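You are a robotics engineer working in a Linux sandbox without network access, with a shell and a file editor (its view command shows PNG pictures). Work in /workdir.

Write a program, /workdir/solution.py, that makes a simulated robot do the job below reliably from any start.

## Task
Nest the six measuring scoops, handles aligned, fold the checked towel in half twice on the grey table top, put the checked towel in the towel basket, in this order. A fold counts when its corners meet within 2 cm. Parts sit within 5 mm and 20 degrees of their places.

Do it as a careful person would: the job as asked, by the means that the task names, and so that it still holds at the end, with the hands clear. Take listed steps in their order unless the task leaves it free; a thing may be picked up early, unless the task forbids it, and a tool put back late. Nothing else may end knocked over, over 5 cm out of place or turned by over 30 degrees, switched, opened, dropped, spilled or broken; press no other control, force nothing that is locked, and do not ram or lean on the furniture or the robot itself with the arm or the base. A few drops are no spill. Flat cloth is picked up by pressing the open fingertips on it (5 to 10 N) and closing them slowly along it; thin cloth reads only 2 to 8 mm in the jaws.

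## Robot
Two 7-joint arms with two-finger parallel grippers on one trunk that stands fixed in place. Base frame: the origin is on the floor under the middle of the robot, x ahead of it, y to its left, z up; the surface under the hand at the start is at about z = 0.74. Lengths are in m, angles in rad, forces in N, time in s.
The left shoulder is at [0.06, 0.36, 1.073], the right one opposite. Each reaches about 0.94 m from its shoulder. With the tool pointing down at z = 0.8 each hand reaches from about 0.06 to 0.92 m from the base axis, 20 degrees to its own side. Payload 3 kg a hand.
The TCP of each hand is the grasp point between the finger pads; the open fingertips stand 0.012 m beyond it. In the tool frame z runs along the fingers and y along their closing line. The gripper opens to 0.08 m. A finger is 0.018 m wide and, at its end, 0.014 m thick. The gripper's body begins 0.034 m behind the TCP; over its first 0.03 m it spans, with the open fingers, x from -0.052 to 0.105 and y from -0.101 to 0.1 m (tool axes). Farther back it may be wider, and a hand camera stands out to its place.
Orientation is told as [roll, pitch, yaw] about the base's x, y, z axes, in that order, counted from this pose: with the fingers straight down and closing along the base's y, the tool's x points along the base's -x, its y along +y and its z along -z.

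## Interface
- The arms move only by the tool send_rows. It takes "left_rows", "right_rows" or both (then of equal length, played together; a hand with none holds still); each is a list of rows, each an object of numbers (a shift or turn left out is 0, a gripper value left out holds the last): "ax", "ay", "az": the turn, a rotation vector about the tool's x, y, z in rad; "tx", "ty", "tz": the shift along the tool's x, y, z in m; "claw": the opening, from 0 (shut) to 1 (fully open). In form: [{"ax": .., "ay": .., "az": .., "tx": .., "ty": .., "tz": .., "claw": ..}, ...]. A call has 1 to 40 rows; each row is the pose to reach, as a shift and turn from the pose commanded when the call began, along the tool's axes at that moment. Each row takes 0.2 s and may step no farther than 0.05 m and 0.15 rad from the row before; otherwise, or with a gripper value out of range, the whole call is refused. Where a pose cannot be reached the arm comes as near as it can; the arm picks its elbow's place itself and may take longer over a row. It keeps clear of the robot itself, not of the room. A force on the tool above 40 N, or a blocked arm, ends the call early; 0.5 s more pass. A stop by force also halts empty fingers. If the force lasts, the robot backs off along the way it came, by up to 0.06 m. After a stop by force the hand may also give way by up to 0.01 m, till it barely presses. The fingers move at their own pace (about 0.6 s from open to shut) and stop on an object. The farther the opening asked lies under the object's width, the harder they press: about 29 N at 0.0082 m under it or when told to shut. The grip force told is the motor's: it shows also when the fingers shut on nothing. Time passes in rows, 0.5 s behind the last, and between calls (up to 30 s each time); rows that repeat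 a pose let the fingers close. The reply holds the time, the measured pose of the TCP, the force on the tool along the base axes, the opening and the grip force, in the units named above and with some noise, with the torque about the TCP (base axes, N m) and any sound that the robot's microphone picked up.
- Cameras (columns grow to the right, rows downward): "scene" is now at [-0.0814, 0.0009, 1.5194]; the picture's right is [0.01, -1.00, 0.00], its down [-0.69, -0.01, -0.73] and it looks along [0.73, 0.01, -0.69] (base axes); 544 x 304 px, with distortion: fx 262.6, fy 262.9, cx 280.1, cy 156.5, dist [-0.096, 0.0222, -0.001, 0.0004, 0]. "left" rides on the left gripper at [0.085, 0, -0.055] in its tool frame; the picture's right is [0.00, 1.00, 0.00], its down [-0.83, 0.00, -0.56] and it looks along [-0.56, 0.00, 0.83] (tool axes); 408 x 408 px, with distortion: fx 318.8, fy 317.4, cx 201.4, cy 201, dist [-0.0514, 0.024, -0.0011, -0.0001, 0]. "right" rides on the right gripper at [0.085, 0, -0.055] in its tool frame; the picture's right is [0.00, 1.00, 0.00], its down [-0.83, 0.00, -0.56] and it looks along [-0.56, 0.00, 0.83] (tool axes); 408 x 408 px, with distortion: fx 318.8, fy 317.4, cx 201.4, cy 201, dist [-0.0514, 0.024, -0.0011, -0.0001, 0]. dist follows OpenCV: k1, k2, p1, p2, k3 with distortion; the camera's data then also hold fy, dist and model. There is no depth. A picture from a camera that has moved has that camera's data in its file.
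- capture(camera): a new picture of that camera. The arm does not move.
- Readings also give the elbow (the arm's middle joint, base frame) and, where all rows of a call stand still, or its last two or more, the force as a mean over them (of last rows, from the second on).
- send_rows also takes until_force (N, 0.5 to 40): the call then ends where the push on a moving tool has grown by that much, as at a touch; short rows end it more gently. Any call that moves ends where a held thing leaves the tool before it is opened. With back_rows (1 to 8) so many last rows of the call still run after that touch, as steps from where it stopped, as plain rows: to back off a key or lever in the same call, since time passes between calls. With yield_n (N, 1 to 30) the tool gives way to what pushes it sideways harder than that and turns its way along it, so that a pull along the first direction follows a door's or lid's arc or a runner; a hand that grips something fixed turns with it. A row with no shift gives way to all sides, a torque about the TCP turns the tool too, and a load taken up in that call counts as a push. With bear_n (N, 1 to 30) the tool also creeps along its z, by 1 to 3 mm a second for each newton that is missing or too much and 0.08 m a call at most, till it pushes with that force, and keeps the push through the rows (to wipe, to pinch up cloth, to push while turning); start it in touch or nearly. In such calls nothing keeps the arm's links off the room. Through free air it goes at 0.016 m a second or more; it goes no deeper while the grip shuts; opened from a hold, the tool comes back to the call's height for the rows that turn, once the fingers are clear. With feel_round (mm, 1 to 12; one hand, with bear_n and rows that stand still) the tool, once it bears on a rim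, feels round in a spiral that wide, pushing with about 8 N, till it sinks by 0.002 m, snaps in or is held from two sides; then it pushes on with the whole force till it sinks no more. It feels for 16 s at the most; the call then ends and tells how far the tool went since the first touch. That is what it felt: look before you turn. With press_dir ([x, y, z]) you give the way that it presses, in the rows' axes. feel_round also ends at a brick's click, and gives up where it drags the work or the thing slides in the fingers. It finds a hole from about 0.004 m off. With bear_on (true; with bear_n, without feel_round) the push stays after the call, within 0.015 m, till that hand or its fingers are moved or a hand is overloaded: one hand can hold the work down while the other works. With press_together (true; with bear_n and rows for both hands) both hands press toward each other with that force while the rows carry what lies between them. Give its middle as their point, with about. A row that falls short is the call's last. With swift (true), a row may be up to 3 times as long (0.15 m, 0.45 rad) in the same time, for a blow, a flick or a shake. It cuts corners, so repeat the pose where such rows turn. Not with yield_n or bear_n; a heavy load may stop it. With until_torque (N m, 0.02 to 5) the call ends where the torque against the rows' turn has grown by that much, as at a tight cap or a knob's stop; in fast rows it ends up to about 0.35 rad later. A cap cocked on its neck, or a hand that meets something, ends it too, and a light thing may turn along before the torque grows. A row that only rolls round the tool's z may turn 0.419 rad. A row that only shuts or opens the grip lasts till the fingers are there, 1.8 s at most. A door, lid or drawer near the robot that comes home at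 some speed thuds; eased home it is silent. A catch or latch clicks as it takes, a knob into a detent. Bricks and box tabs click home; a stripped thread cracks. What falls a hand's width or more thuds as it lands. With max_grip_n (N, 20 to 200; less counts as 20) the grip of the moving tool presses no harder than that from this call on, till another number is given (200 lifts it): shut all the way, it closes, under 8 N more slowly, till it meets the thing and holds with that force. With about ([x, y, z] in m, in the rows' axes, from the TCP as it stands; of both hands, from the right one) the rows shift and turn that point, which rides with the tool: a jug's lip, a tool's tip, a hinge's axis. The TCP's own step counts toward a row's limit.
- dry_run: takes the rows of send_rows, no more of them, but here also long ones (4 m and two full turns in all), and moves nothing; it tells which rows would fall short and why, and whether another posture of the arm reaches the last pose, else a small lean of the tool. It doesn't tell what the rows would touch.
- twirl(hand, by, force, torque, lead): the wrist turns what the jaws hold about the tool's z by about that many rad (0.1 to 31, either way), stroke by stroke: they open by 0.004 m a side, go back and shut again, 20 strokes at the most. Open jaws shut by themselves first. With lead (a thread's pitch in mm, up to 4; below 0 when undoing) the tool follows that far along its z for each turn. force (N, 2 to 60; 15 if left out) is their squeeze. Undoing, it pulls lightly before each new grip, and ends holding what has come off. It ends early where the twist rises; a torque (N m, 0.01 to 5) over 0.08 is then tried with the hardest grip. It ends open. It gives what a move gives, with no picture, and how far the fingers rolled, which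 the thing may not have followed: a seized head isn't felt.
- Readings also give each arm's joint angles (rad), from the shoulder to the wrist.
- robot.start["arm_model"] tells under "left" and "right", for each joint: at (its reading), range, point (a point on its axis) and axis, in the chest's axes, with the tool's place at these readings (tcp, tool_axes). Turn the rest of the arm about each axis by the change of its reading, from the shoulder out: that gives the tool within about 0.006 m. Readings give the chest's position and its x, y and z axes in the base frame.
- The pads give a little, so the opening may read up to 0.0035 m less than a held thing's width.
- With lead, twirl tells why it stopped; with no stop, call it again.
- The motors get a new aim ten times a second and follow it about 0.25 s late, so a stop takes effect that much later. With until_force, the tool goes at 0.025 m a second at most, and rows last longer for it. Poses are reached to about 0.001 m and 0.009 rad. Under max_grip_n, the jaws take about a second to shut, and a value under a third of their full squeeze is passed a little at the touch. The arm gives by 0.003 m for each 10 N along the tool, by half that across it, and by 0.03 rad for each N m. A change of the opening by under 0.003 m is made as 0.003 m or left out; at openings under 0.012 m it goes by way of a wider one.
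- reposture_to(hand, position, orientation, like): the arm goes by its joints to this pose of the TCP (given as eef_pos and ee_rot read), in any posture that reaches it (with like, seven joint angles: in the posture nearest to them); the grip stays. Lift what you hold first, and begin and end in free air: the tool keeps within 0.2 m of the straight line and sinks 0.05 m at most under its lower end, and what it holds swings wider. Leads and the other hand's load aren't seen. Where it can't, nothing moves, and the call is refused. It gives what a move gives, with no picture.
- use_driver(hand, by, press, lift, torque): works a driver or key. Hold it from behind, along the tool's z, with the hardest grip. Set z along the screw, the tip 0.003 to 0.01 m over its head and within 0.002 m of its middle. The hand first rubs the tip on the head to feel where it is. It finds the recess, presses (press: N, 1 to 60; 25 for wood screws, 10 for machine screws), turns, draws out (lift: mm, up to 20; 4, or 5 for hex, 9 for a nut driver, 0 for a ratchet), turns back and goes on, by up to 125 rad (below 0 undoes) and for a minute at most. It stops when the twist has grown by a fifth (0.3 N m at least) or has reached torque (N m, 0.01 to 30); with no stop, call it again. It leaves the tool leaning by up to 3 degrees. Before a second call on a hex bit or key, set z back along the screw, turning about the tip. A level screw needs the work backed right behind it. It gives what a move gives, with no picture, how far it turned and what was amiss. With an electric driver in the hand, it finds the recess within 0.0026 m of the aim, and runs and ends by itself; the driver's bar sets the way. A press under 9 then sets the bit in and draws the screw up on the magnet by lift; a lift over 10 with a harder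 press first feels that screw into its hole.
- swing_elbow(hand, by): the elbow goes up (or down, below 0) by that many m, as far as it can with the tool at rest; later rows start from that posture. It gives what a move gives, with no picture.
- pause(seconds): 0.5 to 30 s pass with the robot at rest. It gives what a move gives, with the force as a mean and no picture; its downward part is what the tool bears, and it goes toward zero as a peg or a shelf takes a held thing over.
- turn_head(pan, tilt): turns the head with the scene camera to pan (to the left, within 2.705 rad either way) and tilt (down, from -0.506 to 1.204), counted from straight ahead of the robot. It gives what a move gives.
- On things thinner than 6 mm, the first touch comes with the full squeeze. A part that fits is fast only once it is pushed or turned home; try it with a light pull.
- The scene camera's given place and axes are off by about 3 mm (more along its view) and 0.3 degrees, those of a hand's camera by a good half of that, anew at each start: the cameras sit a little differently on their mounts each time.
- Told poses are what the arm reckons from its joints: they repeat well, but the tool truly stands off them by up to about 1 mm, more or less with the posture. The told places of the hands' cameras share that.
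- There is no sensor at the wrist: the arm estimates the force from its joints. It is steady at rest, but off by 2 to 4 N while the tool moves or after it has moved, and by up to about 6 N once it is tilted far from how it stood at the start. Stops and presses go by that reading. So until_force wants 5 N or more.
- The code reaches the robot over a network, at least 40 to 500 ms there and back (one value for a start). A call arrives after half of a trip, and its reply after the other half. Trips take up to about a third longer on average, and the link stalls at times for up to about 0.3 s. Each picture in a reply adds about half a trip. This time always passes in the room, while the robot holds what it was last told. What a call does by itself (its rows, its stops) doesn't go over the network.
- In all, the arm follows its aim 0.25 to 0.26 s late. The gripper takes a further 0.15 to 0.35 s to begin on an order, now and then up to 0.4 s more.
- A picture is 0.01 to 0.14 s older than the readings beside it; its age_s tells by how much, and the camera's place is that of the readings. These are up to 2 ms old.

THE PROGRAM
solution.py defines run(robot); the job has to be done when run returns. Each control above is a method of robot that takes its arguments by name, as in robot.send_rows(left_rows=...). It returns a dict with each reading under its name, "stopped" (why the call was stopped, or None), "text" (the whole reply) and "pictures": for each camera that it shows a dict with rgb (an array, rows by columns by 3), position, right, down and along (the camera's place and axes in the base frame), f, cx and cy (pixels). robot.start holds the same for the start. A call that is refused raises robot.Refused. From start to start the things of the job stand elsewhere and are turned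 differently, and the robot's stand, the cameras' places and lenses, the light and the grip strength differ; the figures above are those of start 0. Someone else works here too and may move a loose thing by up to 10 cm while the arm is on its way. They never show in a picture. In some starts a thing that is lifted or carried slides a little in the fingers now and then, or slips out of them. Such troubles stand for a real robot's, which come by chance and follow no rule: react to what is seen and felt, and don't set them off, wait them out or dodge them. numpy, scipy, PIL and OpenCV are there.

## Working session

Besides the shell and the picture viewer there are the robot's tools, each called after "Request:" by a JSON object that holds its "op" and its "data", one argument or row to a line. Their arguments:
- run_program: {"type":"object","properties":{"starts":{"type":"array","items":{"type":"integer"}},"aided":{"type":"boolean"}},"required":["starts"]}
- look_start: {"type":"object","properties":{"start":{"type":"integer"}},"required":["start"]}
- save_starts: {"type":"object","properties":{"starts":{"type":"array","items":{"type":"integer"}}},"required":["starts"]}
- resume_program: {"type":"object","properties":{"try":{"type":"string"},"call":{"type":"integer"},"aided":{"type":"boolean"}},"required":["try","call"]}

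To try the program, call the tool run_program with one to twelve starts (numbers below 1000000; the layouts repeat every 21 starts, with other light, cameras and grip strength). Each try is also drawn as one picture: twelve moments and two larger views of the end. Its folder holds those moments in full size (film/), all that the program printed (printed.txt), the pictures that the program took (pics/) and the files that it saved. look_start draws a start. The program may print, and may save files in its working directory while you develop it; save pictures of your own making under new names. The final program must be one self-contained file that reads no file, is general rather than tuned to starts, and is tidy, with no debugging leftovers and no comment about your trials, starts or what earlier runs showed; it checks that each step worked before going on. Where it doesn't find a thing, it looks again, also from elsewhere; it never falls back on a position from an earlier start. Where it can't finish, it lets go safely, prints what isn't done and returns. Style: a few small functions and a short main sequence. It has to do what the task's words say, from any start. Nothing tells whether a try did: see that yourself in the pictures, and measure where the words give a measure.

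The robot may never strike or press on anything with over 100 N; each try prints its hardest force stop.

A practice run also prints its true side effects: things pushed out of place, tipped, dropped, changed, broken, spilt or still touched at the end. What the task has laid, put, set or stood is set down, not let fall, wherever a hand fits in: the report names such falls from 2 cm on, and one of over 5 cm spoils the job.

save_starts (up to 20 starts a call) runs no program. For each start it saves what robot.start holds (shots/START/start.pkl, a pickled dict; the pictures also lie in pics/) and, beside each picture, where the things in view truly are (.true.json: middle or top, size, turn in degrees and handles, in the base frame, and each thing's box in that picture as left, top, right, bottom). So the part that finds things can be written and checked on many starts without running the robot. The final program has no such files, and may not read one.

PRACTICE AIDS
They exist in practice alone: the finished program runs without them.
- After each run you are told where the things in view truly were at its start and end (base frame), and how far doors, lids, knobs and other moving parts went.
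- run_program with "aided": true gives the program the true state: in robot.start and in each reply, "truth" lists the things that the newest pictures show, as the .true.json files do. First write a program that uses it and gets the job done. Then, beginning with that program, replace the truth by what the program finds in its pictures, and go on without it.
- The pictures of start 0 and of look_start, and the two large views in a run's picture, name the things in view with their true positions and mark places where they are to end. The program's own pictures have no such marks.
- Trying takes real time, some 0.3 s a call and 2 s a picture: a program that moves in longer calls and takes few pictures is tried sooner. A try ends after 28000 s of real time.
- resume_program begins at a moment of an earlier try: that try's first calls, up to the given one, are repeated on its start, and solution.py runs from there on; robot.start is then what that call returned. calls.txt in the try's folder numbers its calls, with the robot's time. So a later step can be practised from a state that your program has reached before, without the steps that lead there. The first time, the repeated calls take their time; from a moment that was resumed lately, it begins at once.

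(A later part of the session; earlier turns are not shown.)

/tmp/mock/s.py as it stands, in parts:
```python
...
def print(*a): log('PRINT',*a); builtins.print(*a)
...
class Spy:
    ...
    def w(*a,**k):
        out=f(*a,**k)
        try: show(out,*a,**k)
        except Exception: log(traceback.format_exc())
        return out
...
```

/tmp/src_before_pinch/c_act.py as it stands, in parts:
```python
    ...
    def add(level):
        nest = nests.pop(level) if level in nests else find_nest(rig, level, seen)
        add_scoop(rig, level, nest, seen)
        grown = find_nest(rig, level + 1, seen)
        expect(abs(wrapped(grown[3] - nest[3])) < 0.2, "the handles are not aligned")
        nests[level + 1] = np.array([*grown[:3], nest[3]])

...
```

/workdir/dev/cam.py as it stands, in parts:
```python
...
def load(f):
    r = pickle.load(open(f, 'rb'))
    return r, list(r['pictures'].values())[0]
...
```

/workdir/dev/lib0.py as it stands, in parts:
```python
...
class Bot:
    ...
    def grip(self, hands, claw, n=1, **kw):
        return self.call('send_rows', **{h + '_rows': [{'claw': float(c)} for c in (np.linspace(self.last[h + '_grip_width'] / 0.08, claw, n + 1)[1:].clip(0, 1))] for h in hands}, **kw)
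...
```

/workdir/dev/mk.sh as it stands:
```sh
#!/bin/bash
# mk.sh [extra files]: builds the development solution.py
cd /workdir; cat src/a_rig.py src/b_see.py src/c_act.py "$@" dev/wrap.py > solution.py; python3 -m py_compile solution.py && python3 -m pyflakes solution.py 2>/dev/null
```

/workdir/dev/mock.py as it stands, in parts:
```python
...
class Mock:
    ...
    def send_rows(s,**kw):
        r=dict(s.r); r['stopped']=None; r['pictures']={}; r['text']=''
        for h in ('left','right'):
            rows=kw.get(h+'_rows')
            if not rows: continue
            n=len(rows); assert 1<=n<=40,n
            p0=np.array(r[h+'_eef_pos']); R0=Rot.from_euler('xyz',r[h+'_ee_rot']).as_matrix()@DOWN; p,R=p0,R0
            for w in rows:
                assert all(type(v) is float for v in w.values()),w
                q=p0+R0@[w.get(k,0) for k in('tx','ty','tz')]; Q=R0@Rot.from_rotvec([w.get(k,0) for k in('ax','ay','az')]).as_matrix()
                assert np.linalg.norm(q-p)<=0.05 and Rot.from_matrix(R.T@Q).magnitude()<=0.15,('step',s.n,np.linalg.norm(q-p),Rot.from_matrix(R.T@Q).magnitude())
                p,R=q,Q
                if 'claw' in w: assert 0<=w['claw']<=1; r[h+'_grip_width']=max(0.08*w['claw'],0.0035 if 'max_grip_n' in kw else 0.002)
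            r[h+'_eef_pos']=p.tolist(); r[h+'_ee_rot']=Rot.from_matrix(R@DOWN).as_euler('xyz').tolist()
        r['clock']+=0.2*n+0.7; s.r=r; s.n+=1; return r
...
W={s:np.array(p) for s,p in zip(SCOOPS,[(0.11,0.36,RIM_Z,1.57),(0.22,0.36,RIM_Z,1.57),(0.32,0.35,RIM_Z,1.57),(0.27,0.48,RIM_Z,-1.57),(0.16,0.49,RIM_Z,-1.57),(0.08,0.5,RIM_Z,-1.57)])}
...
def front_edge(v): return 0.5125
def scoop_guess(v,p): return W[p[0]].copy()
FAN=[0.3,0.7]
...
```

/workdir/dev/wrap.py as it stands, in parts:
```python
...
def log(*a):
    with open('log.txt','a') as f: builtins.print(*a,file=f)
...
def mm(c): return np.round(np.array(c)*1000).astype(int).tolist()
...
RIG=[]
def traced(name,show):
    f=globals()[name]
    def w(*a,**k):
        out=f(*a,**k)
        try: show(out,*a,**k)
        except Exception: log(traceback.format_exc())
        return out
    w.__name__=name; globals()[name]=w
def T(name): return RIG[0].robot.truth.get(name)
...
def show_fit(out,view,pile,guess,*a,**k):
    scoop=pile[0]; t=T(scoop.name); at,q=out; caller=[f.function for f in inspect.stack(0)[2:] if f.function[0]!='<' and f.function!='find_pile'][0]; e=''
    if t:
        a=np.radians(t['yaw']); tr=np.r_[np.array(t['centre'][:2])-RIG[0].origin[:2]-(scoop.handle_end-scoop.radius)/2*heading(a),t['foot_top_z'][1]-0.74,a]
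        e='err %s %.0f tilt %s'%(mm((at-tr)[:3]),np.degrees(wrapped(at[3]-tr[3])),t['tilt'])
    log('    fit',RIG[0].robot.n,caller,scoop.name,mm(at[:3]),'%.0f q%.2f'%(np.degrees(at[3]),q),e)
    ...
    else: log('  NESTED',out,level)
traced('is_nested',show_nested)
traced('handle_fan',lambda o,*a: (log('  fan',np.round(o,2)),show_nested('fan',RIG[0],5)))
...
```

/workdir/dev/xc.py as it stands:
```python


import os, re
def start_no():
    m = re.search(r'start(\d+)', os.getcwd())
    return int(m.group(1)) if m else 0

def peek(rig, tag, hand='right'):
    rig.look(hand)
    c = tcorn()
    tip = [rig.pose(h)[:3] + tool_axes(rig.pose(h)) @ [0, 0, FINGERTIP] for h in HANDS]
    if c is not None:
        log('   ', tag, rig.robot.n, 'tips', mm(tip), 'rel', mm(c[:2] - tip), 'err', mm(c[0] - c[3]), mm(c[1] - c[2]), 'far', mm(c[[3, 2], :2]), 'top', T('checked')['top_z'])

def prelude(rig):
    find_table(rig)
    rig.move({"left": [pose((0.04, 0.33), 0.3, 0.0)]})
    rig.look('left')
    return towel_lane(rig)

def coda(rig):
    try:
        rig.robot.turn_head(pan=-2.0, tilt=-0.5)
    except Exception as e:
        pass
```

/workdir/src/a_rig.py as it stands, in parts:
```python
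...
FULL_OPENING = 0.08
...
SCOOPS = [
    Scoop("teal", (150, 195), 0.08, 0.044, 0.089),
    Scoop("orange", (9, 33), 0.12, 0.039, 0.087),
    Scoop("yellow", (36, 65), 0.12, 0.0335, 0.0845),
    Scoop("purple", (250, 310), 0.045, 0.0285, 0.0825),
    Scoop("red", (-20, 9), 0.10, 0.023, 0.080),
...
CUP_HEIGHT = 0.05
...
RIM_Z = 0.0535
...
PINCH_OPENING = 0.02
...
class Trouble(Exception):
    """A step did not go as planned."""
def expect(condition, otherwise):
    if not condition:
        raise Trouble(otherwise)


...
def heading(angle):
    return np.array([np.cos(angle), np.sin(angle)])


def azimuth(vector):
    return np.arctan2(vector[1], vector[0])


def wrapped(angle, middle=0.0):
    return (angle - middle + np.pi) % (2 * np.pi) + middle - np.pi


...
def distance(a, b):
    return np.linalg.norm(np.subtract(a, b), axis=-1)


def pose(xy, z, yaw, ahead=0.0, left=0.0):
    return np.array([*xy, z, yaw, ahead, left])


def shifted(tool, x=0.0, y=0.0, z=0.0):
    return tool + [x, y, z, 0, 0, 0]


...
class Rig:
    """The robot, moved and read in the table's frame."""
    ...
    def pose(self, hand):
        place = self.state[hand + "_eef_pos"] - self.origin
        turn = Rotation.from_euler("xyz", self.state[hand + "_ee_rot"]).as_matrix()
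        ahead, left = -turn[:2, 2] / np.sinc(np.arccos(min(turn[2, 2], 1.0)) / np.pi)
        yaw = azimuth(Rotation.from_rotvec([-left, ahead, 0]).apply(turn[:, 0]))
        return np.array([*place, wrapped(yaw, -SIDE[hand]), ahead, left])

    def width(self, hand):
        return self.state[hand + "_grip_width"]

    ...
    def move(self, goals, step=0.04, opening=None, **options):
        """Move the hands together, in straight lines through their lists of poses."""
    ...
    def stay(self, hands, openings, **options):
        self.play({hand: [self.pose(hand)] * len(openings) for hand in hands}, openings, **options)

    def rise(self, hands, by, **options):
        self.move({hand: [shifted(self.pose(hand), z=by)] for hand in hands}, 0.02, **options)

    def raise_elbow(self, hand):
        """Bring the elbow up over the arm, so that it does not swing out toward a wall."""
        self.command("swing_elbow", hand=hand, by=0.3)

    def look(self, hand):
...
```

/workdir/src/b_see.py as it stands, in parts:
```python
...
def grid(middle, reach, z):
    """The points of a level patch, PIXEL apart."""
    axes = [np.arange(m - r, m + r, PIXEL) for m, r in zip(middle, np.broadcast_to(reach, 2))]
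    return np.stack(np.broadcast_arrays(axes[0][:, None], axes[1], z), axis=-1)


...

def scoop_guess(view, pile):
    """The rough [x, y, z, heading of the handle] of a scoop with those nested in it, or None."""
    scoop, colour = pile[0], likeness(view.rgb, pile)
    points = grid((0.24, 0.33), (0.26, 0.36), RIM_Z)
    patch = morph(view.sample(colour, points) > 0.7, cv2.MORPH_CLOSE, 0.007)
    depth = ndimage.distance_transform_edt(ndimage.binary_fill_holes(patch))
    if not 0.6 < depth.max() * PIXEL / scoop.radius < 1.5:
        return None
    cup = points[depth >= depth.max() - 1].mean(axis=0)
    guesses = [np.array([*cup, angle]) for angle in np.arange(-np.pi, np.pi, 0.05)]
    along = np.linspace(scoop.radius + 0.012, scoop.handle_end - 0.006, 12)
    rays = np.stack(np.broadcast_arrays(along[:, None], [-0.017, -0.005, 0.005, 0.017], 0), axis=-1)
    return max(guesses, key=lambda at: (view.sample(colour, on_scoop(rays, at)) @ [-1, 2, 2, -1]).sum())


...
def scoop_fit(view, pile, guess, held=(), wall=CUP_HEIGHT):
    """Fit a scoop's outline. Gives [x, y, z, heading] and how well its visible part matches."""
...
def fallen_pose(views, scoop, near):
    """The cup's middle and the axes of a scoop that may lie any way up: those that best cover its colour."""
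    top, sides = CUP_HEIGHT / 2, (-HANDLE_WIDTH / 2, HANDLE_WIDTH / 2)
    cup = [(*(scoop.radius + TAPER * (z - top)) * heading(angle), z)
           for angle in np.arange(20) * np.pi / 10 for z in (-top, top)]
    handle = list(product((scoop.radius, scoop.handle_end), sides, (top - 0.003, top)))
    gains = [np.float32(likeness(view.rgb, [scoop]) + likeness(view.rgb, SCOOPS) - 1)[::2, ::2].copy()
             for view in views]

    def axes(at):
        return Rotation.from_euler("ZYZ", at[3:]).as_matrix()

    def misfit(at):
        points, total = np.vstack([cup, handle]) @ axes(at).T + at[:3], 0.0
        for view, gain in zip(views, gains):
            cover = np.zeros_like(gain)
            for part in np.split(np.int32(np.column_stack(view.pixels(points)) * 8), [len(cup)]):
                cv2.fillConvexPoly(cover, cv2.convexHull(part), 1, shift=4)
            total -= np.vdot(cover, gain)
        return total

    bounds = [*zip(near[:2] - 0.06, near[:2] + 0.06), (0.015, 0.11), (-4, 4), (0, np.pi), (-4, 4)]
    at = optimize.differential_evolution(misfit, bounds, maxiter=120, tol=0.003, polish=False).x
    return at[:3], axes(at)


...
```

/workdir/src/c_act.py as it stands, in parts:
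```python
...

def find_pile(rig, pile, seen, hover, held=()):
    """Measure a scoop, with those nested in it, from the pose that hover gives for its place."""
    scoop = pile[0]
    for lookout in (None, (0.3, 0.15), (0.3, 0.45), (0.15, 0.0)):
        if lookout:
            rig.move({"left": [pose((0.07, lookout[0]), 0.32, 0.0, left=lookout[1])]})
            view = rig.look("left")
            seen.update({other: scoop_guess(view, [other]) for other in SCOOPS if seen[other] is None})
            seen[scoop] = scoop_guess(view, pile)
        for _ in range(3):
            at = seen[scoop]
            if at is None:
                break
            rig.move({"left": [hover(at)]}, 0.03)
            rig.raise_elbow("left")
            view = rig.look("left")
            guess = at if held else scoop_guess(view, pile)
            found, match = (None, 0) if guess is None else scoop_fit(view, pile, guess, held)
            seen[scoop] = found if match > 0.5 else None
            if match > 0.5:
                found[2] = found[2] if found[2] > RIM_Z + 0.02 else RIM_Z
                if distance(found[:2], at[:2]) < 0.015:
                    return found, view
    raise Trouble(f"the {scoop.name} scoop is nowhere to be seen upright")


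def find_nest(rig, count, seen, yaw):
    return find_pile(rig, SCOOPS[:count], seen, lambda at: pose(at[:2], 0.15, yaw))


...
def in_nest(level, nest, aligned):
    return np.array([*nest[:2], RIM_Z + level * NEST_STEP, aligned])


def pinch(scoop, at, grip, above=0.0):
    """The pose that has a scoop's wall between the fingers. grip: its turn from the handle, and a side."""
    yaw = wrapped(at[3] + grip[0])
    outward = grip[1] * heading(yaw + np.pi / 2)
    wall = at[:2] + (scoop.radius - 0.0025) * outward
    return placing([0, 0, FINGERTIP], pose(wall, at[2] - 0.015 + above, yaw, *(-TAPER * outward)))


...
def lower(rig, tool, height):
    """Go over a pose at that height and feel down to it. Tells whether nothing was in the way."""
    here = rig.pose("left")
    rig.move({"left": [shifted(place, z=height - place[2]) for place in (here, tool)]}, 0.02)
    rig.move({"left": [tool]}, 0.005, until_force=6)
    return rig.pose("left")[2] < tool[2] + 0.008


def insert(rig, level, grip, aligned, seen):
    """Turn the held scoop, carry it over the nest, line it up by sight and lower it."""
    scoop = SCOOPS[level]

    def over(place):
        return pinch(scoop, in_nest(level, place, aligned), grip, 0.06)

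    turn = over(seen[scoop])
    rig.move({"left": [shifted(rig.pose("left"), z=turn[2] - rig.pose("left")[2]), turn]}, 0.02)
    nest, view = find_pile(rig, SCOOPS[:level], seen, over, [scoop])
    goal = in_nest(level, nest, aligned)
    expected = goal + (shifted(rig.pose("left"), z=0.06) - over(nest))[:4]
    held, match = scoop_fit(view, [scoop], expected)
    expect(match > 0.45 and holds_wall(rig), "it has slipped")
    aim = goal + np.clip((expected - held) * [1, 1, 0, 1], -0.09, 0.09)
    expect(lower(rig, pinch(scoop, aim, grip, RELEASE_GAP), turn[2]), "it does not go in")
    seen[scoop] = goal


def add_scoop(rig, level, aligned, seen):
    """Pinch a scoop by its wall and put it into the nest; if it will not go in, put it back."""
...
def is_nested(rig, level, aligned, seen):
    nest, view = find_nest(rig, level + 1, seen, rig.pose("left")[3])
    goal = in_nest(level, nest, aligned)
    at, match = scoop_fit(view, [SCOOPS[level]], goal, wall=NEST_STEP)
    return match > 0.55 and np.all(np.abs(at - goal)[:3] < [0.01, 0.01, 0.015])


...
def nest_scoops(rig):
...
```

```bash
cd /workdir; for s in 1 7; do grep -v "^home" runs/042_start$s/log.txt | cut -c1-170; done; python3 - <<'E'
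import pickle
r=pickle.load(open('/workdir/shots/7/start.pkl','rb'))
print([j['range'] for j in r['arm_model']['left']['joints']] if 'joints' in r['arm_model']['left'] else r['arm_model']['left'])
E
```

```text
  yaw -1.5 ok [ 0.1   0.35  0.13 -1.5  -0.   -0.  ] elbow dy 0.49 z 1.34 [-0.23  0.34  0.24  2.21 -0.14  0.61 -1.39]
  yaw -2.5 ok [ 0.1   0.35  0.13 -2.5   0.   -0.  ] elbow dy 0.51 z 1.34 [-0.4   0.35  0.41  2.21 -0.24  0.62 -2.33]
  yaw -2.9 ok [ 0.1   0.35  0.13 -2.9   0.    0.  ] elbow dy 0.52 z 1.34 [-0.47  0.36  0.47  2.21 -0.28  0.62 -2.69]
  yaw -3.3 ok [ 0.1   0.35  0.13 -3.3   0.   -0.  ] elbow dy 0.53 z 1.34 [-0.54  0.38  0.54  2.21 -0.33  0.63 -3.06]
  yaw -3.7 ok [ 0.1   0.35  0.13 -3.7  -0.    0.  ] elbow dy 0.54 z 1.34 [-0.61  0.4   0.61  2.2  -0.38  0.65 -3.42]
  yaw 1.5 ok [ 0.1   0.35  0.13  1.5   0.   -0.  ] elbow dy 0.45 z 1.35 [ 0.18  0.33 -0.17  2.21  0.1   0.61  1.45]
  yaw 2.1 ok [0.1  0.35 0.13 2.1  0.   0.  ] elbow dy 0.44 z 1.35 [ 0.29  0.34 -0.27  2.22  0.15  0.61  2.01]
  yaw -1.5 ok [ 0.33  0.35  0.13 -1.51 -0.    0.  ] elbow dy 0.49 z 1.16 [-0.13  1.04  0.25  0.99 -0.24  1.14 -1.41]
  yaw -2.5 ok [ 0.33  0.35  0.13 -2.5   0.   -0.  ] elbow dy 0.50 z 1.16 [-0.21  1.06  0.39  0.99 -0.37  1.15 -2.35]
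  yaw -2.9 ok [ 0.33  0.35  0.13 -2.9   0.   -0.  ] elbow dy 0.51 z 1.16 [-0.24  1.07  0.45  0.99 -0.43  1.16 -2.73]
  yaw -3.3 ok [ 0.33  0.35  0.13 -3.3   0.   -0.  ] elbow dy 0.51 z 1.16 [-0.26  1.08  0.5   0.99 -0.48  1.17 -3.12]
  yaw -3.7 ok [ 0.33  0.35  0.13 -3.7  -0.    0.01] elbow dy 0.52 z 1.15 [-0.28  1.1   0.55  0.97 -0.53  1.19 -3.49]
  yaw 1.5 ok [ 0.33  0.35  0.13  1.5  -0.   -0.  ] elbow dy 0.45 z 1.17 [ 0.14  1.03 -0.23  0.99  0.22  1.13  1.43]
  yaw 2.1 ok [ 0.33  0.35  0.13  2.1  -0.   -0.  ] elbow dy 0.44 z 1.16 [ 0.19  1.04 -0.32  0.99  0.3   1.14  1.99]
  yaw -1.5 ok [ 0.3   0.21  0.13 -1.5  -0.   -0.  ] elbow dy 0.44 z 1.19 [ 0.02  0.96  0.27  1.14 -0.24  1.08 -1.21]
  yaw -2.5 ok [ 0.3   0.21  0.13 -2.5   0.01  0.  ] elbow dy 0.46 z 1.18 [-0.09  0.99  0.45  1.14 -0.42  1.09 -2.13]
  yaw -2.9 ok [ 0.3   0.21  0.13 -2.9  -0.    0.  ] elbow dy 0.47 z 1.18 [-0.12  1.01  0.51  1.12 -0.48  1.12 -2.5 ]
  yaw -3.3 ok [ 0.3   0.21  0.13 -3.3  -0.   -0.  ] elbow dy 0.47 z 1.18 [-0.15  1.02  0.56  1.13 -0.53  1.13 -2.89]
  yaw -3.7 ok [ 0.3   0.21  0.13 -3.7  -0.   -0.  ] elbow dy 0.48 z 1.17 [-0.18  1.05  0.62  1.12 -0.58  1.14 -3.27]
  yaw 1.5 ok [ 0.3   0.21  0.13  1.51 -0.    0.  ] elbow dy 0.39 z 1.19 [ 0.33  0.95 -0.22  1.14  0.2   1.07  1.61]
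  yaw 2.1 ok [0.3  0.21 0.13 2.1  0.   0.  ] elbow dy 0.35 z 1.18 [ 0.52  1.02 -0.55  1.13  0.51  1.12  2.08]
  NOTE 41 go left hand out of reach, approached as far as the arm can: row 12 (row 12: the arm is stretched; short by 0.01 m and 0.035 rad)
over FAIL the left hand cannot reach its place [ 0.21 -0.1   0.15  1.41 -0.    0.  ] elbow dy 0.28 z 1.08 [ 0.69  1.29 -0.29  0.47  0.28  1.4   1.97]
  lean ok [ 0.2  -0.14  0.05  1.57 -0.   -1.1 ] elbow dy 0.34 z 1.11 [0.31 1.23 0.36 1.11 1.17 0.72 1.04]
  NOTE 44 go left hand out of reach, approached as far as the arm can: row 12 (row 12: joint 7 at its end (1 is at the shoulder); short by 0.001 m and 0.105 rad)
  back ok [ 0.2  -0.14  0.15  1.57  0.01 -0.1 ] elbow dy 0.27 z 1.09 [ 0.79  1.31 -0.57  0.51  0.65  1.34  2.08]
over ok [ 0.2   0.01  0.15 -1.57 -0.    0.  ] elbow dy 0.31 z 1.23 [ 0.66  0.82 -0.24  1.33  0.2   1.02 -1.18]
  NOTE 48 go left hand out of reach, approached as far as the arm can: row 6 (row 6: the arm is stretched; short by 0.0 m and 0.122 rad)
  lean FAIL the left hand cannot reach its place [ 0.2   0.01  0.15 -1.57 -0.    0.61] elbow dy 0.27 z 1.08 [ 0.74  1.31 -0.42  0.49 -0.1   1.71 -1.01]
  NOTE 49 go left hand out of reach, approached as far as the arm can: row 1 (row 1: the arm is stretched; short by 0.001 m and 0.122 rad)
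  back ok [ 0.2   0.01  0.15 -1.58  0.    0.62] elbow dy 0.27 z 1.08 [ 0.75  1.31 -0.42  0.49 -0.11  1.72 -1.01]
over ok [ 0.2  -0.04  0.15 -2.3   0.    0.  ] elbow dy 0.30 z 1.20 [ 0.66  0.91 -0.18  1.16  0.15  1.09 -1.82]
  lean ok [ 0.2  -0.04  0.05 -2.3   0.73  0.81] elbow dy 0.20 z 1.08 [ 1.12  1.36 -0.67  1.03 -0.49  1.08 -1.13]
  back ok [ 0.2  -0.04  0.15  0.01  0.    0.  ] elbow dy 0.27 z 1.19 [ 0.88  0.97 -0.53  1.16  0.48  1.13  0.35]
  yaw -1.5 ok [ 0.1   0.5   0.13 -1.5  -0.    0.  ] elbow dy 0.38 z 1.34 [-0.38  0.37  0.13  2.14 -0.08  0.64 -1.69]
  yaw -2.5 ok [ 0.1   0.5   0.13 -2.5   0.   -0.01] elbow dy 0.40 z 1.34 [-0.56  0.39  0.3   2.14 -0.18  0.64 -2.64]
  yaw -2.9 ok [ 0.1   0.5   0.13 -2.9   0.    0.  ] elbow dy 0.41 z 1.34 [-0.62  0.39  0.37  2.14 -0.23  0.64 -3.  ]
  yaw -3.3 ok [ 0.1   0.5   0.13 -3.3  -0.    0.  ] elbow dy 0.42 z 1.33 [-0.69  0.4   0.44  2.14 -0.28  0.66 -3.36]
  yaw -3.7 ok [ 0.1   0.5   0.13 -3.7   0.01 -0.  ] elbow dy 0.45 z 1.33 [-0.93  0.47  0.68  2.13 -0.46  0.68 -3.64]
  yaw 1.5 ok [ 0.1   0.5   0.13  1.51 -0.   -0.  ] elbow dy 0.35 z 1.34 [-0.08  0.37 -0.17  2.14  0.1   0.64  1.18]
  yaw 2.1 ok [ 0.1   0.5   0.13  2.1  -0.    0.  ] elbow dy 0.34 z 1.34 [ 0.02  0.38 -0.27  2.14  0.16  0.64  1.74]
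  yaw -1.5 ok [ 0.33  0.5   0.13 -1.5  -0.    0.  ] elbow dy 0.40 z 1.14 [-0.3   1.13  0.26  0.83 -0.26  1.21 -1.6 ]
  yaw -2.5 ok [ 0.33  0.5   0.13 -2.5  -0.   -0.  ] elbow dy 0.40 z 1.13 [-0.36  1.14  0.39  0.82 -0.37  1.23 -2.56]
  yaw -2.9 ok [ 0.33  0.5   0.13 -2.89 -0.   -0.  ] elbow dy 0.41 z 1.13 [-0.38  1.16  0.44  0.81 -0.42  1.24 -2.95]
  yaw -3.3 ok [ 0.33  0.5   0.13 -3.3  -0.   -0.  ] elbow dy 0.41 z 1.13 [-0.4   1.16  0.48  0.81 -0.46  1.25 -3.34]
  yaw -3.7 ok [ 0.33  0.5   0.13 -3.7   0.    0.  ] elbow dy 0.43 z 1.12 [-0.53  1.27  0.86  0.79 -0.84  1.33 -3.64]
  yaw 1.5 ok [ 0.33  0.5   0.13  1.5   0.   -0.  ] elbow dy 0.38 z 1.14 [-0.22  1.11  0.09  0.84 -0.09  1.2   1.35]
  yaw 2.1 ok [ 0.33  0.5   0.13  2.1  -0.   -0.  ] elbow dy 0.38 z 1.14 [-0.18  1.12  0.    0.82  0.    1.21  1.92]
  yaw -1.5 ok [ 0.3   0.36  0.13 -1.5  -0.    0.  ] elbow dy 0.37 z 1.20 [-0.25  0.92  0.37  1.24 -0.34  1.04 -1.35]
  yaw -2.5 ok [ 0.3   0.36  0.13 -2.5   0.   -0.  ] elbow dy 0.38 z 1.20 [-0.35  0.96  0.52  1.24 -0.48  1.07 -2.29]
  yaw -2.9 ok [ 0.3   0.36  0.13 -2.9  -0.    0.  ] elbow dy 0.39 z 1.19 [-0.38  0.97  0.57  1.24 -0.53  1.08 -2.66]
  yaw -3.3 ok [ 0.3   0.36  0.13 -3.3   0.    0.  ] elbow dy 0.40 z 1.19 [-0.42  0.99  0.63  1.23 -0.59  1.1  -3.04]
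  yaw -3.7 ok [ 0.3   0.36  0.13 -3.7   0.    0.  ] elbow dy 0.40 z 1.19 [-0.45  1.01  0.68  1.23 -0.64  1.11 -3.42]
  yaw 1.5 ok [ 0.3   0.36  0.13  1.5  -0.    0.  ] elbow dy 0.30 z 1.21 [ 0.09  0.88 -0.13  1.25  0.12  1.02  1.44]
  yaw 2.1 ok [ 0.3   0.36  0.13  2.1  -0.    0.01] elbow dy 0.29 z 1.21 [ 0.16  0.89 -0.24  1.25  0.21  1.02  2.  ]
over ok [ 0.2   0.01  0.15  1.57 -0.    0.  ] elbow dy 0.17 z 1.24 [ 0.57  0.8  -0.11  1.35  0.09  1.    2.01]
  lean ok [ 0.2   0.01  0.05  1.58  0.01 -1.1 ] elbow dy 0.31 z 1.16 [-0.1   1.09  0.57  1.48  1.01  0.72  0.89]
  back ok [ 0.2   0.01  0.15 -0.   -0.    0.01] elbow dy 0.20 z 1.23 [ 0.36  0.81  0.18  1.34 -0.15  1.01  0.56]
over ok [ 0.2   0.16  0.15 -1.58 -0.   -0.  ] elbow dy 0.31 z 1.27 [-0.11  0.67  0.47  1.66 -0.36  0.9  -1.07]
  lean ok [ 0.2   0.16  0.04 -1.57 -0.01  1.1 ] elbow dy 0.15 z 1.08 [ 0.57  1.28 -0.07  0.9  -0.82  1.68 -0.8 ]
  back ok [ 0.2   0.16  0.15 -0.    0.01 -0.01] elbow dy 0.25 z 1.29 [ 0.27  0.61  0.02  1.68 -0.01  0.85  0.3 ]
over ok [ 0.2   0.11  0.15 -2.3  -0.    0.  ] elbow dy 0.28 z 1.26 [ 0.01  0.71  0.44  1.58 -0.35  0.94 -1.74]
  lean ok [ 0.2   0.11  0.05 -2.3   0.73  0.83] elbow dy 0.12 z 1.19 [ 0.76  0.95 -0.24  1.57 -1.22  0.98 -0.76]
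  back ok [ 0.2   0.11  0.15  0.   -0.   -0.  ] elbow dy 0.21 z 1.27 [ 0.46  0.66 -0.12  1.58  0.1   0.9   0.31]
{'at': [-0.00977, -0.3468, 0.01484, 2.46301, 0.00559, 1.02556, 0.00105], 'range': [[-2.86234, 2.86234], [-1.72788, 1.72788], [-2.86234, 2.86234], [0.10472, 3.03687], [-2.86234, 2.86234], [-0.57596, 3.12414], [-3.64774, 2.07694]], 'point': [[0.06, 0.36, 0.0], [0.06, 0.36, 0.0], [-0.0474, 0.3589, 0.2972], [0.0302, 0.3585, 0.3252], [0.4013, 0.3576, 0.1965], [0.4013, 0.3576, 0.1965], [0.4893, 0.3575, 0.0895]], 'axis': [[0.0, 0.0, -1.0], [-0.0098, 1.0, 0.0], [0.3398, 0.0033, -0.9405], [0.0041, 1.0, 0.005], [-0.8549, 0.0009, 0.5188], [0.0012, 1.0, 0.0002], [0.0003, -0.0002, 1.0]], 'slides': [False, False, False, False, False, False, False], 'tcp': [0.4892, 0.3575, -0.0105], 'tool_axes': [[-1.0, 0.0001, 0.0003], [0.0001, 1.0, 0.0002], [-0.0003, 0.0002, -1.0]]}
```

```bash
cd /workdir; python3 - <<'E'
p='src/b_see.py'; s=open(p).read()
s=s.replace('def scoop_guess(view, pile):','def scoop_guess(view, pile, z=RIM_Z):')
s=s.replace('points = grid((0.24, 0.33), (0.26, 0.36), RIM_Z)','points = grid((0.24, 0.28), (0.26, 0.41), z)')
s=s.replace('''    bounds = [*zip(near[:2] - 0.06, near[:2] + 0.06), (0.015, 0.11), (-4, 4), (0, np.pi), (-4, 4)]
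    at = optimize.differential_evolution(misfit, bounds, maxiter=120, tol=0.003, polish=False).x
''','''    places = [*zip(near[:2] - 0.06, near[:2] + 0.06), (0.015, 0.11)]
    fits = [optimize.differential_evolution(misfit, [*places, (-4, 4), tilts, (-4, 4)], maxiter=100, tol=0.003,
                                            polish=False) for tilts in [(0, 1), (1, 2), (2, np.pi)] * 2]
    at = min(fits, key=lambda fit: fit.fun).x
''')
open(p,'w').write(s)
p='src/c_act.py'; s=open(p).read()
a=s.index('def find_pile'); b=s.index('def find_nest')
s=s[:a]+'''def sightings(rig, pile, seen):
    """Rough places of a scoop: where it was last seen, then where one lookout after another shows it."""
    scoop = pile[0]
    for lookout in (None, (0.3, 0.15), (0.3, 0.45), (0.15, 0.0)):
        if lookout:
            rig.move({"left": [pose((0.07, lookout[0]), 0.32, 0.0, left=lookout[1])]})
            view = rig.look("left")
            seen.update({other: scoop_guess(view, [other]) for other in SCOOPS if seen[other] is None})
            seen[scoop] = scoop_guess(view, pile)
        for _ in range(3):
            if seen[scoop] is not None:
                yield seen[scoop]
    raise Trouble(f"the {scoop.name} scoop is nowhere to be seen")


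def find_pile(rig, pile, seen, hover, held=()):
    """Measure a scoop, with those nested in it, from the pose that hover gives for its place."""
    for at in sightings(rig, pile, seen):
        rig.move({"left": [hover(at)]}, 0.03)
        rig.raise_elbow("left")
        view = rig.look("left")
        guess = at if held else scoop_guess(view, pile, at[2])
        found, match = (None, 0) if guess is None else scoop_fit(view, pile, guess, held)
        seen[pile[0]] = found if match > 0.5 else None
        if match > 0.5:
            found[2] = found[2] if found[2] > RIM_Z + 0.02 else RIM_Z
            if distance(found[:2], at[:2]) < 0.015:
                return found, view


'''+s[b:]
s=s.replace('''    seen[scoop] = goal


def add_scoop''','''

def find_fallen(rig, scoop, seen):
    near, views = next(sightings(rig, [scoop], seen)), []
    for yaw in (1.5, 0.0, -1.5):
        rig.move({"left": [pose(near[:2], 0.19, yaw)]})
        views.append(rig.look("left"))
    rig.raise_elbow("left")
    return fallen_pose(views, scoop, near)


def stand_up(rig, scoop, seen):
    """Find a lost scoop. If it has tipped, take it across its cup and stand it down beside the tray."""
    middle, axes = find_fallen(rig, scoop, seen)
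    tilt = np.arccos(axes[2, 2])
    if tilt < 0.2:
        seen[scoop] = np.array([*(middle + axes[:, 2] * CUP_HEIGHT / 2), azimuth(axes[:, 0])])
        return
    middle += 0.003 * axes[:, 2]
    yaw = np.clip(wrapped(azimuth(-axes[:, 2]), -0.8), -3.7, 2.1)
    opening, clear = min(2 * scoop.radius + 0.012, FULL_OPENING), max(middle[2] + 0.05, 0.125)
    place = np.array([0.16, seen[SCOOPS[0]][1] - 0.22])
    seen[scoop] = None
    rig.stay(["left"], [opening])
    try:
        lower(rig, pose(middle[:2], middle[2] + 0.005, yaw), clear)
        rig.stay(["left"], [0.0])
        expect(rig.width("left") > scoop.radius, "it is not in the jaws")
        lower(rig, pose(place, 0.02, -2.5, *(-min(tilt, 1.2) * heading(-2.5))), clear)
        rig.stay(["left"], [opening] * 3)
        rig.move({"left": [shifted(rig.pose("left"), *0.04 * min(tilt, 1.2) ** 2 * heading(-2.5))]}, 0.01)
        seen[scoop] = np.array([*place, RIM_Z, 0.0])
    finally:
        rig.stay(["left"], [opening])
        rig.rise(["left"], 0.1)
        rig.stay(["left"], [PINCH_OPENING])


def add_scoop''')
s=s.replace('''    scoop = SCOOPS[level]
    at, _ = find_pile(''','''    scoop = SCOOPS[level]
    if seen[scoop] is None:
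        stand_up(rig, scoop, seen)
    at, _ = find_pile(''')
s=s.replace('''    return match > 0.55 and np.all(np.abs(at - goal)[:3] < [0.01, 0.01, 0.015])
''','''    nested = match > 0.55 and np.all(np.abs(at - goal)[:3] < [0.01, 0.01, 0.015])
    seen[SCOOPS[level]] = goal if nested else None
    return nested
''')
open(p,'w').write(s)
p='dev/wrap.py'; s=open(p).read()
s=s.replace("traced('is_nested',show_nested)","""def show_fallen(out,views,s,near):
    c,R=out; t=T(s.name); e=''
    if t: e='err %s true tilt %s yaw %s'%(mm(c+R[:,0]*(s.handle_end-s.radius)/2-(np.array(t['centre'])-RIG[0].origin)),t['tilt'],t['yaw'])
    log('  FALLEN',RIG[0].robot.n,s.name,mm(c),'tilt %.0f yaw %.0f dir %.0f'%(np.degrees(np.arccos(R[2,2])),np.degrees(azimuth(R[:,0])),np.degrees(azimuth(R[:,2]))),e,'call',RIG[0].robot.k)
traced('fallen_pose',show_fallen)
traced('is_nested',show_nested)""")
s=s.replace("f.function!='find_pile'][0]","f.function not in('find_pile','w')][0]")
open(p,'w').write(s)
E
cat > dev/x8.py <<'E'

# induced drops (practice only)
_insert = insert
DROPPED = set()
def insert(rig, level, grip, aligned, seen):
    if level in DROPPED:
        return _insert(rig, level, grip, aligned, seen)
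    DROPPED.add(level)
    rng = np.random.default_rng(start_no() * 10 + level + SALT)
    scoop = SCOOPS[level]
    over = lambda place: pinch(scoop, in_nest(level, place, aligned), grip, 0.06)
    turn = over(seen[scoop]); up = shifted(rig.pose("left"), z=turn[2] - rig.pose("left")[2]); end = over(seen[SCOOPS[0]])
    phase = rng.uniform(0, 2.1)
    path = [up, up + (turn - up) * phase] if phase < 1 else [up, turn, turn + (end - turn) * min(phase - 1, 1)]
    angle = rng.uniform(0, 0.45)
    last = shifted(path[-1], z=2 * scoop.radius * np.sin(angle))
    last[4:] += angle * grip[1] * heading(last[3] + np.pi / 2)
    rig.move({"left": path + [last]}, 0.03)
    rig.stay(["left"], [0.014])
    log('DROP', scoop.name, 'phase %.2f angle %.2f' % (phase, angle))
    raise Trouble("x")
SALT = 0
def run(robot):
    global print
    print = lambda *a: log('PRINT', *a)
    rig = Rig(robot); rig.origin[0] = 0.5125
    try:
        nest_scoops(rig)
    except Trouble as e:
        builtins.print('not done', e); log('NOT DONE', e)
    coda(rig)
E
cat > dev/e29.py <<'E'
"""drops and what came of them"""
import glob,sys,re
for d in sorted(glob.glob('/workdir/runs/%s_*'%sys.argv[1])):
    out=[]
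    for l in open(d+'/log.txt'):
        l=l.strip()
        if l.startswith('DROP'): out.append('\n   '+l[5:].replace('phase ','p').replace('angle ','a'))
        elif l.startswith('FALLEN'): out.append('| F'+l[7:].replace(', ',',').replace('true tilt ','T').replace('tilt ','t').replace(' yaw ','/'))
        elif l.startswith('PRINT') and not l.endswith(': x.'): out.append('| '+l.split(': ',1)[-1][:40])
        elif l.startswith('NESTED True'): out.append('OK')
        elif l.startswith(('NOT DONE','DONE')): out.append('\n   '+l[:50])
    print(d[-11:],*out)
E
dev/mk.sh; python3 dev/mock.py; dev/mk.sh dev/xc.py dev/x8.py
```

```text
Traceback (most recent call last):
  File "/workdir/dev/mock.py", line 53, in <module>
    m=Mock(); runpy.run_path('/tmp/mock/s.py')['run'](m); print('ok',m.n,'calls',m.r['clock'],'s')
              ~~~~~~~~~~~~~~~~~~~~~~~~~~~~~~~~~~~~~~~^^^
  File "/tmp/mock/s.py", line 1021, in run
    _run(Spy(robot))
    ~~~~^^^^^^^^^^^^
  File "/tmp/mock/s.py", line 911, in run
    nest_scoops(rig)
    ~~~~~~~~~~~^^^^^
  File "/tmp/mock/s.py", line 976, in w
    out=f(*a,**k)
  File "/tmp/mock/s.py", line 642, in nest_scoops
    calibrate(rig, seen)
    ~~~~~~~~~^^^^^^^^^^^
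  File "/tmp/mock/s.py", line 976, in w
    out=f(*a,**k)
  File "/tmp/mock/s.py", line 484, in calibrate
    first, second = (find_nest(rig, 1, seen, yaw)[0] for yaw in (-np.pi / 2, np.pi / 2))
    ^^^^^^^^^^^^^
  File "/tmp/mock/s.py", line 484, in <genexpr>
    first, second = (find_nest(rig, 1, seen, yaw)[0] for yaw in (-np.pi / 2, np.pi / 2))
                     ~~~~~~~~~^^^^^^^^^^^^^^^^^^^
  File "/tmp/mock/s.py", line 479, in find_nest
    return find_pile(rig, SCOOPS[:count], seen, lambda at: pose(at[:2], 0.15, yaw))
  File "/tmp/mock/s.py", line 469, in find_pile
    guess = at if held else scoop_guess(view, pile, at[2])
                            ~~~~~~~~~~~^^^^^^^^^^^^^^^^^^^
TypeError: scoop_guess() takes 2 positional arguments but 3 were given
```

```bash
cd /workdir; python3 - <<'E'
p='dev/mock.py'; s=open(p).read()
s=s.replace("def scoop_guess(v,p): return W[p[0]].copy()","""def scoop_guess(v,p,z=0): return W[p[0]].copy()
def fallen_pose(v,s,n): return np.r_[n[:2],0.03],Rotation.from_euler('ZYZ',[1,1.5,1.5]).as_matrix()
_isn=is_nested; ONCE=[3]
def is_nested(rig,level,a,seen):
    r=_isn(rig,level,a,seen)
    if level in ONCE: ONCE.pop(); seen[SCOOPS[level]]=None; return False
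    return r""")
s=s.replace("max(0.08*w['claw'],0.0035 if 'max_grip_n' in kw else 0.002)","max(0.08*w['claw'],0.0035 if 'max_grip_n' in kw else 0.05 if 0.068<s.r[h+'_grip_width']<0.07 else 0.002)")
open(p,'w').write(s)
E
dev/mk.sh; python3 dev/mock.py; grep -c stand_up /tmp/mock/arm.txt; dev/mk.sh dev/xc.py dev/x8.py
```

```text
ok 212 calls 428.7 s
16
```

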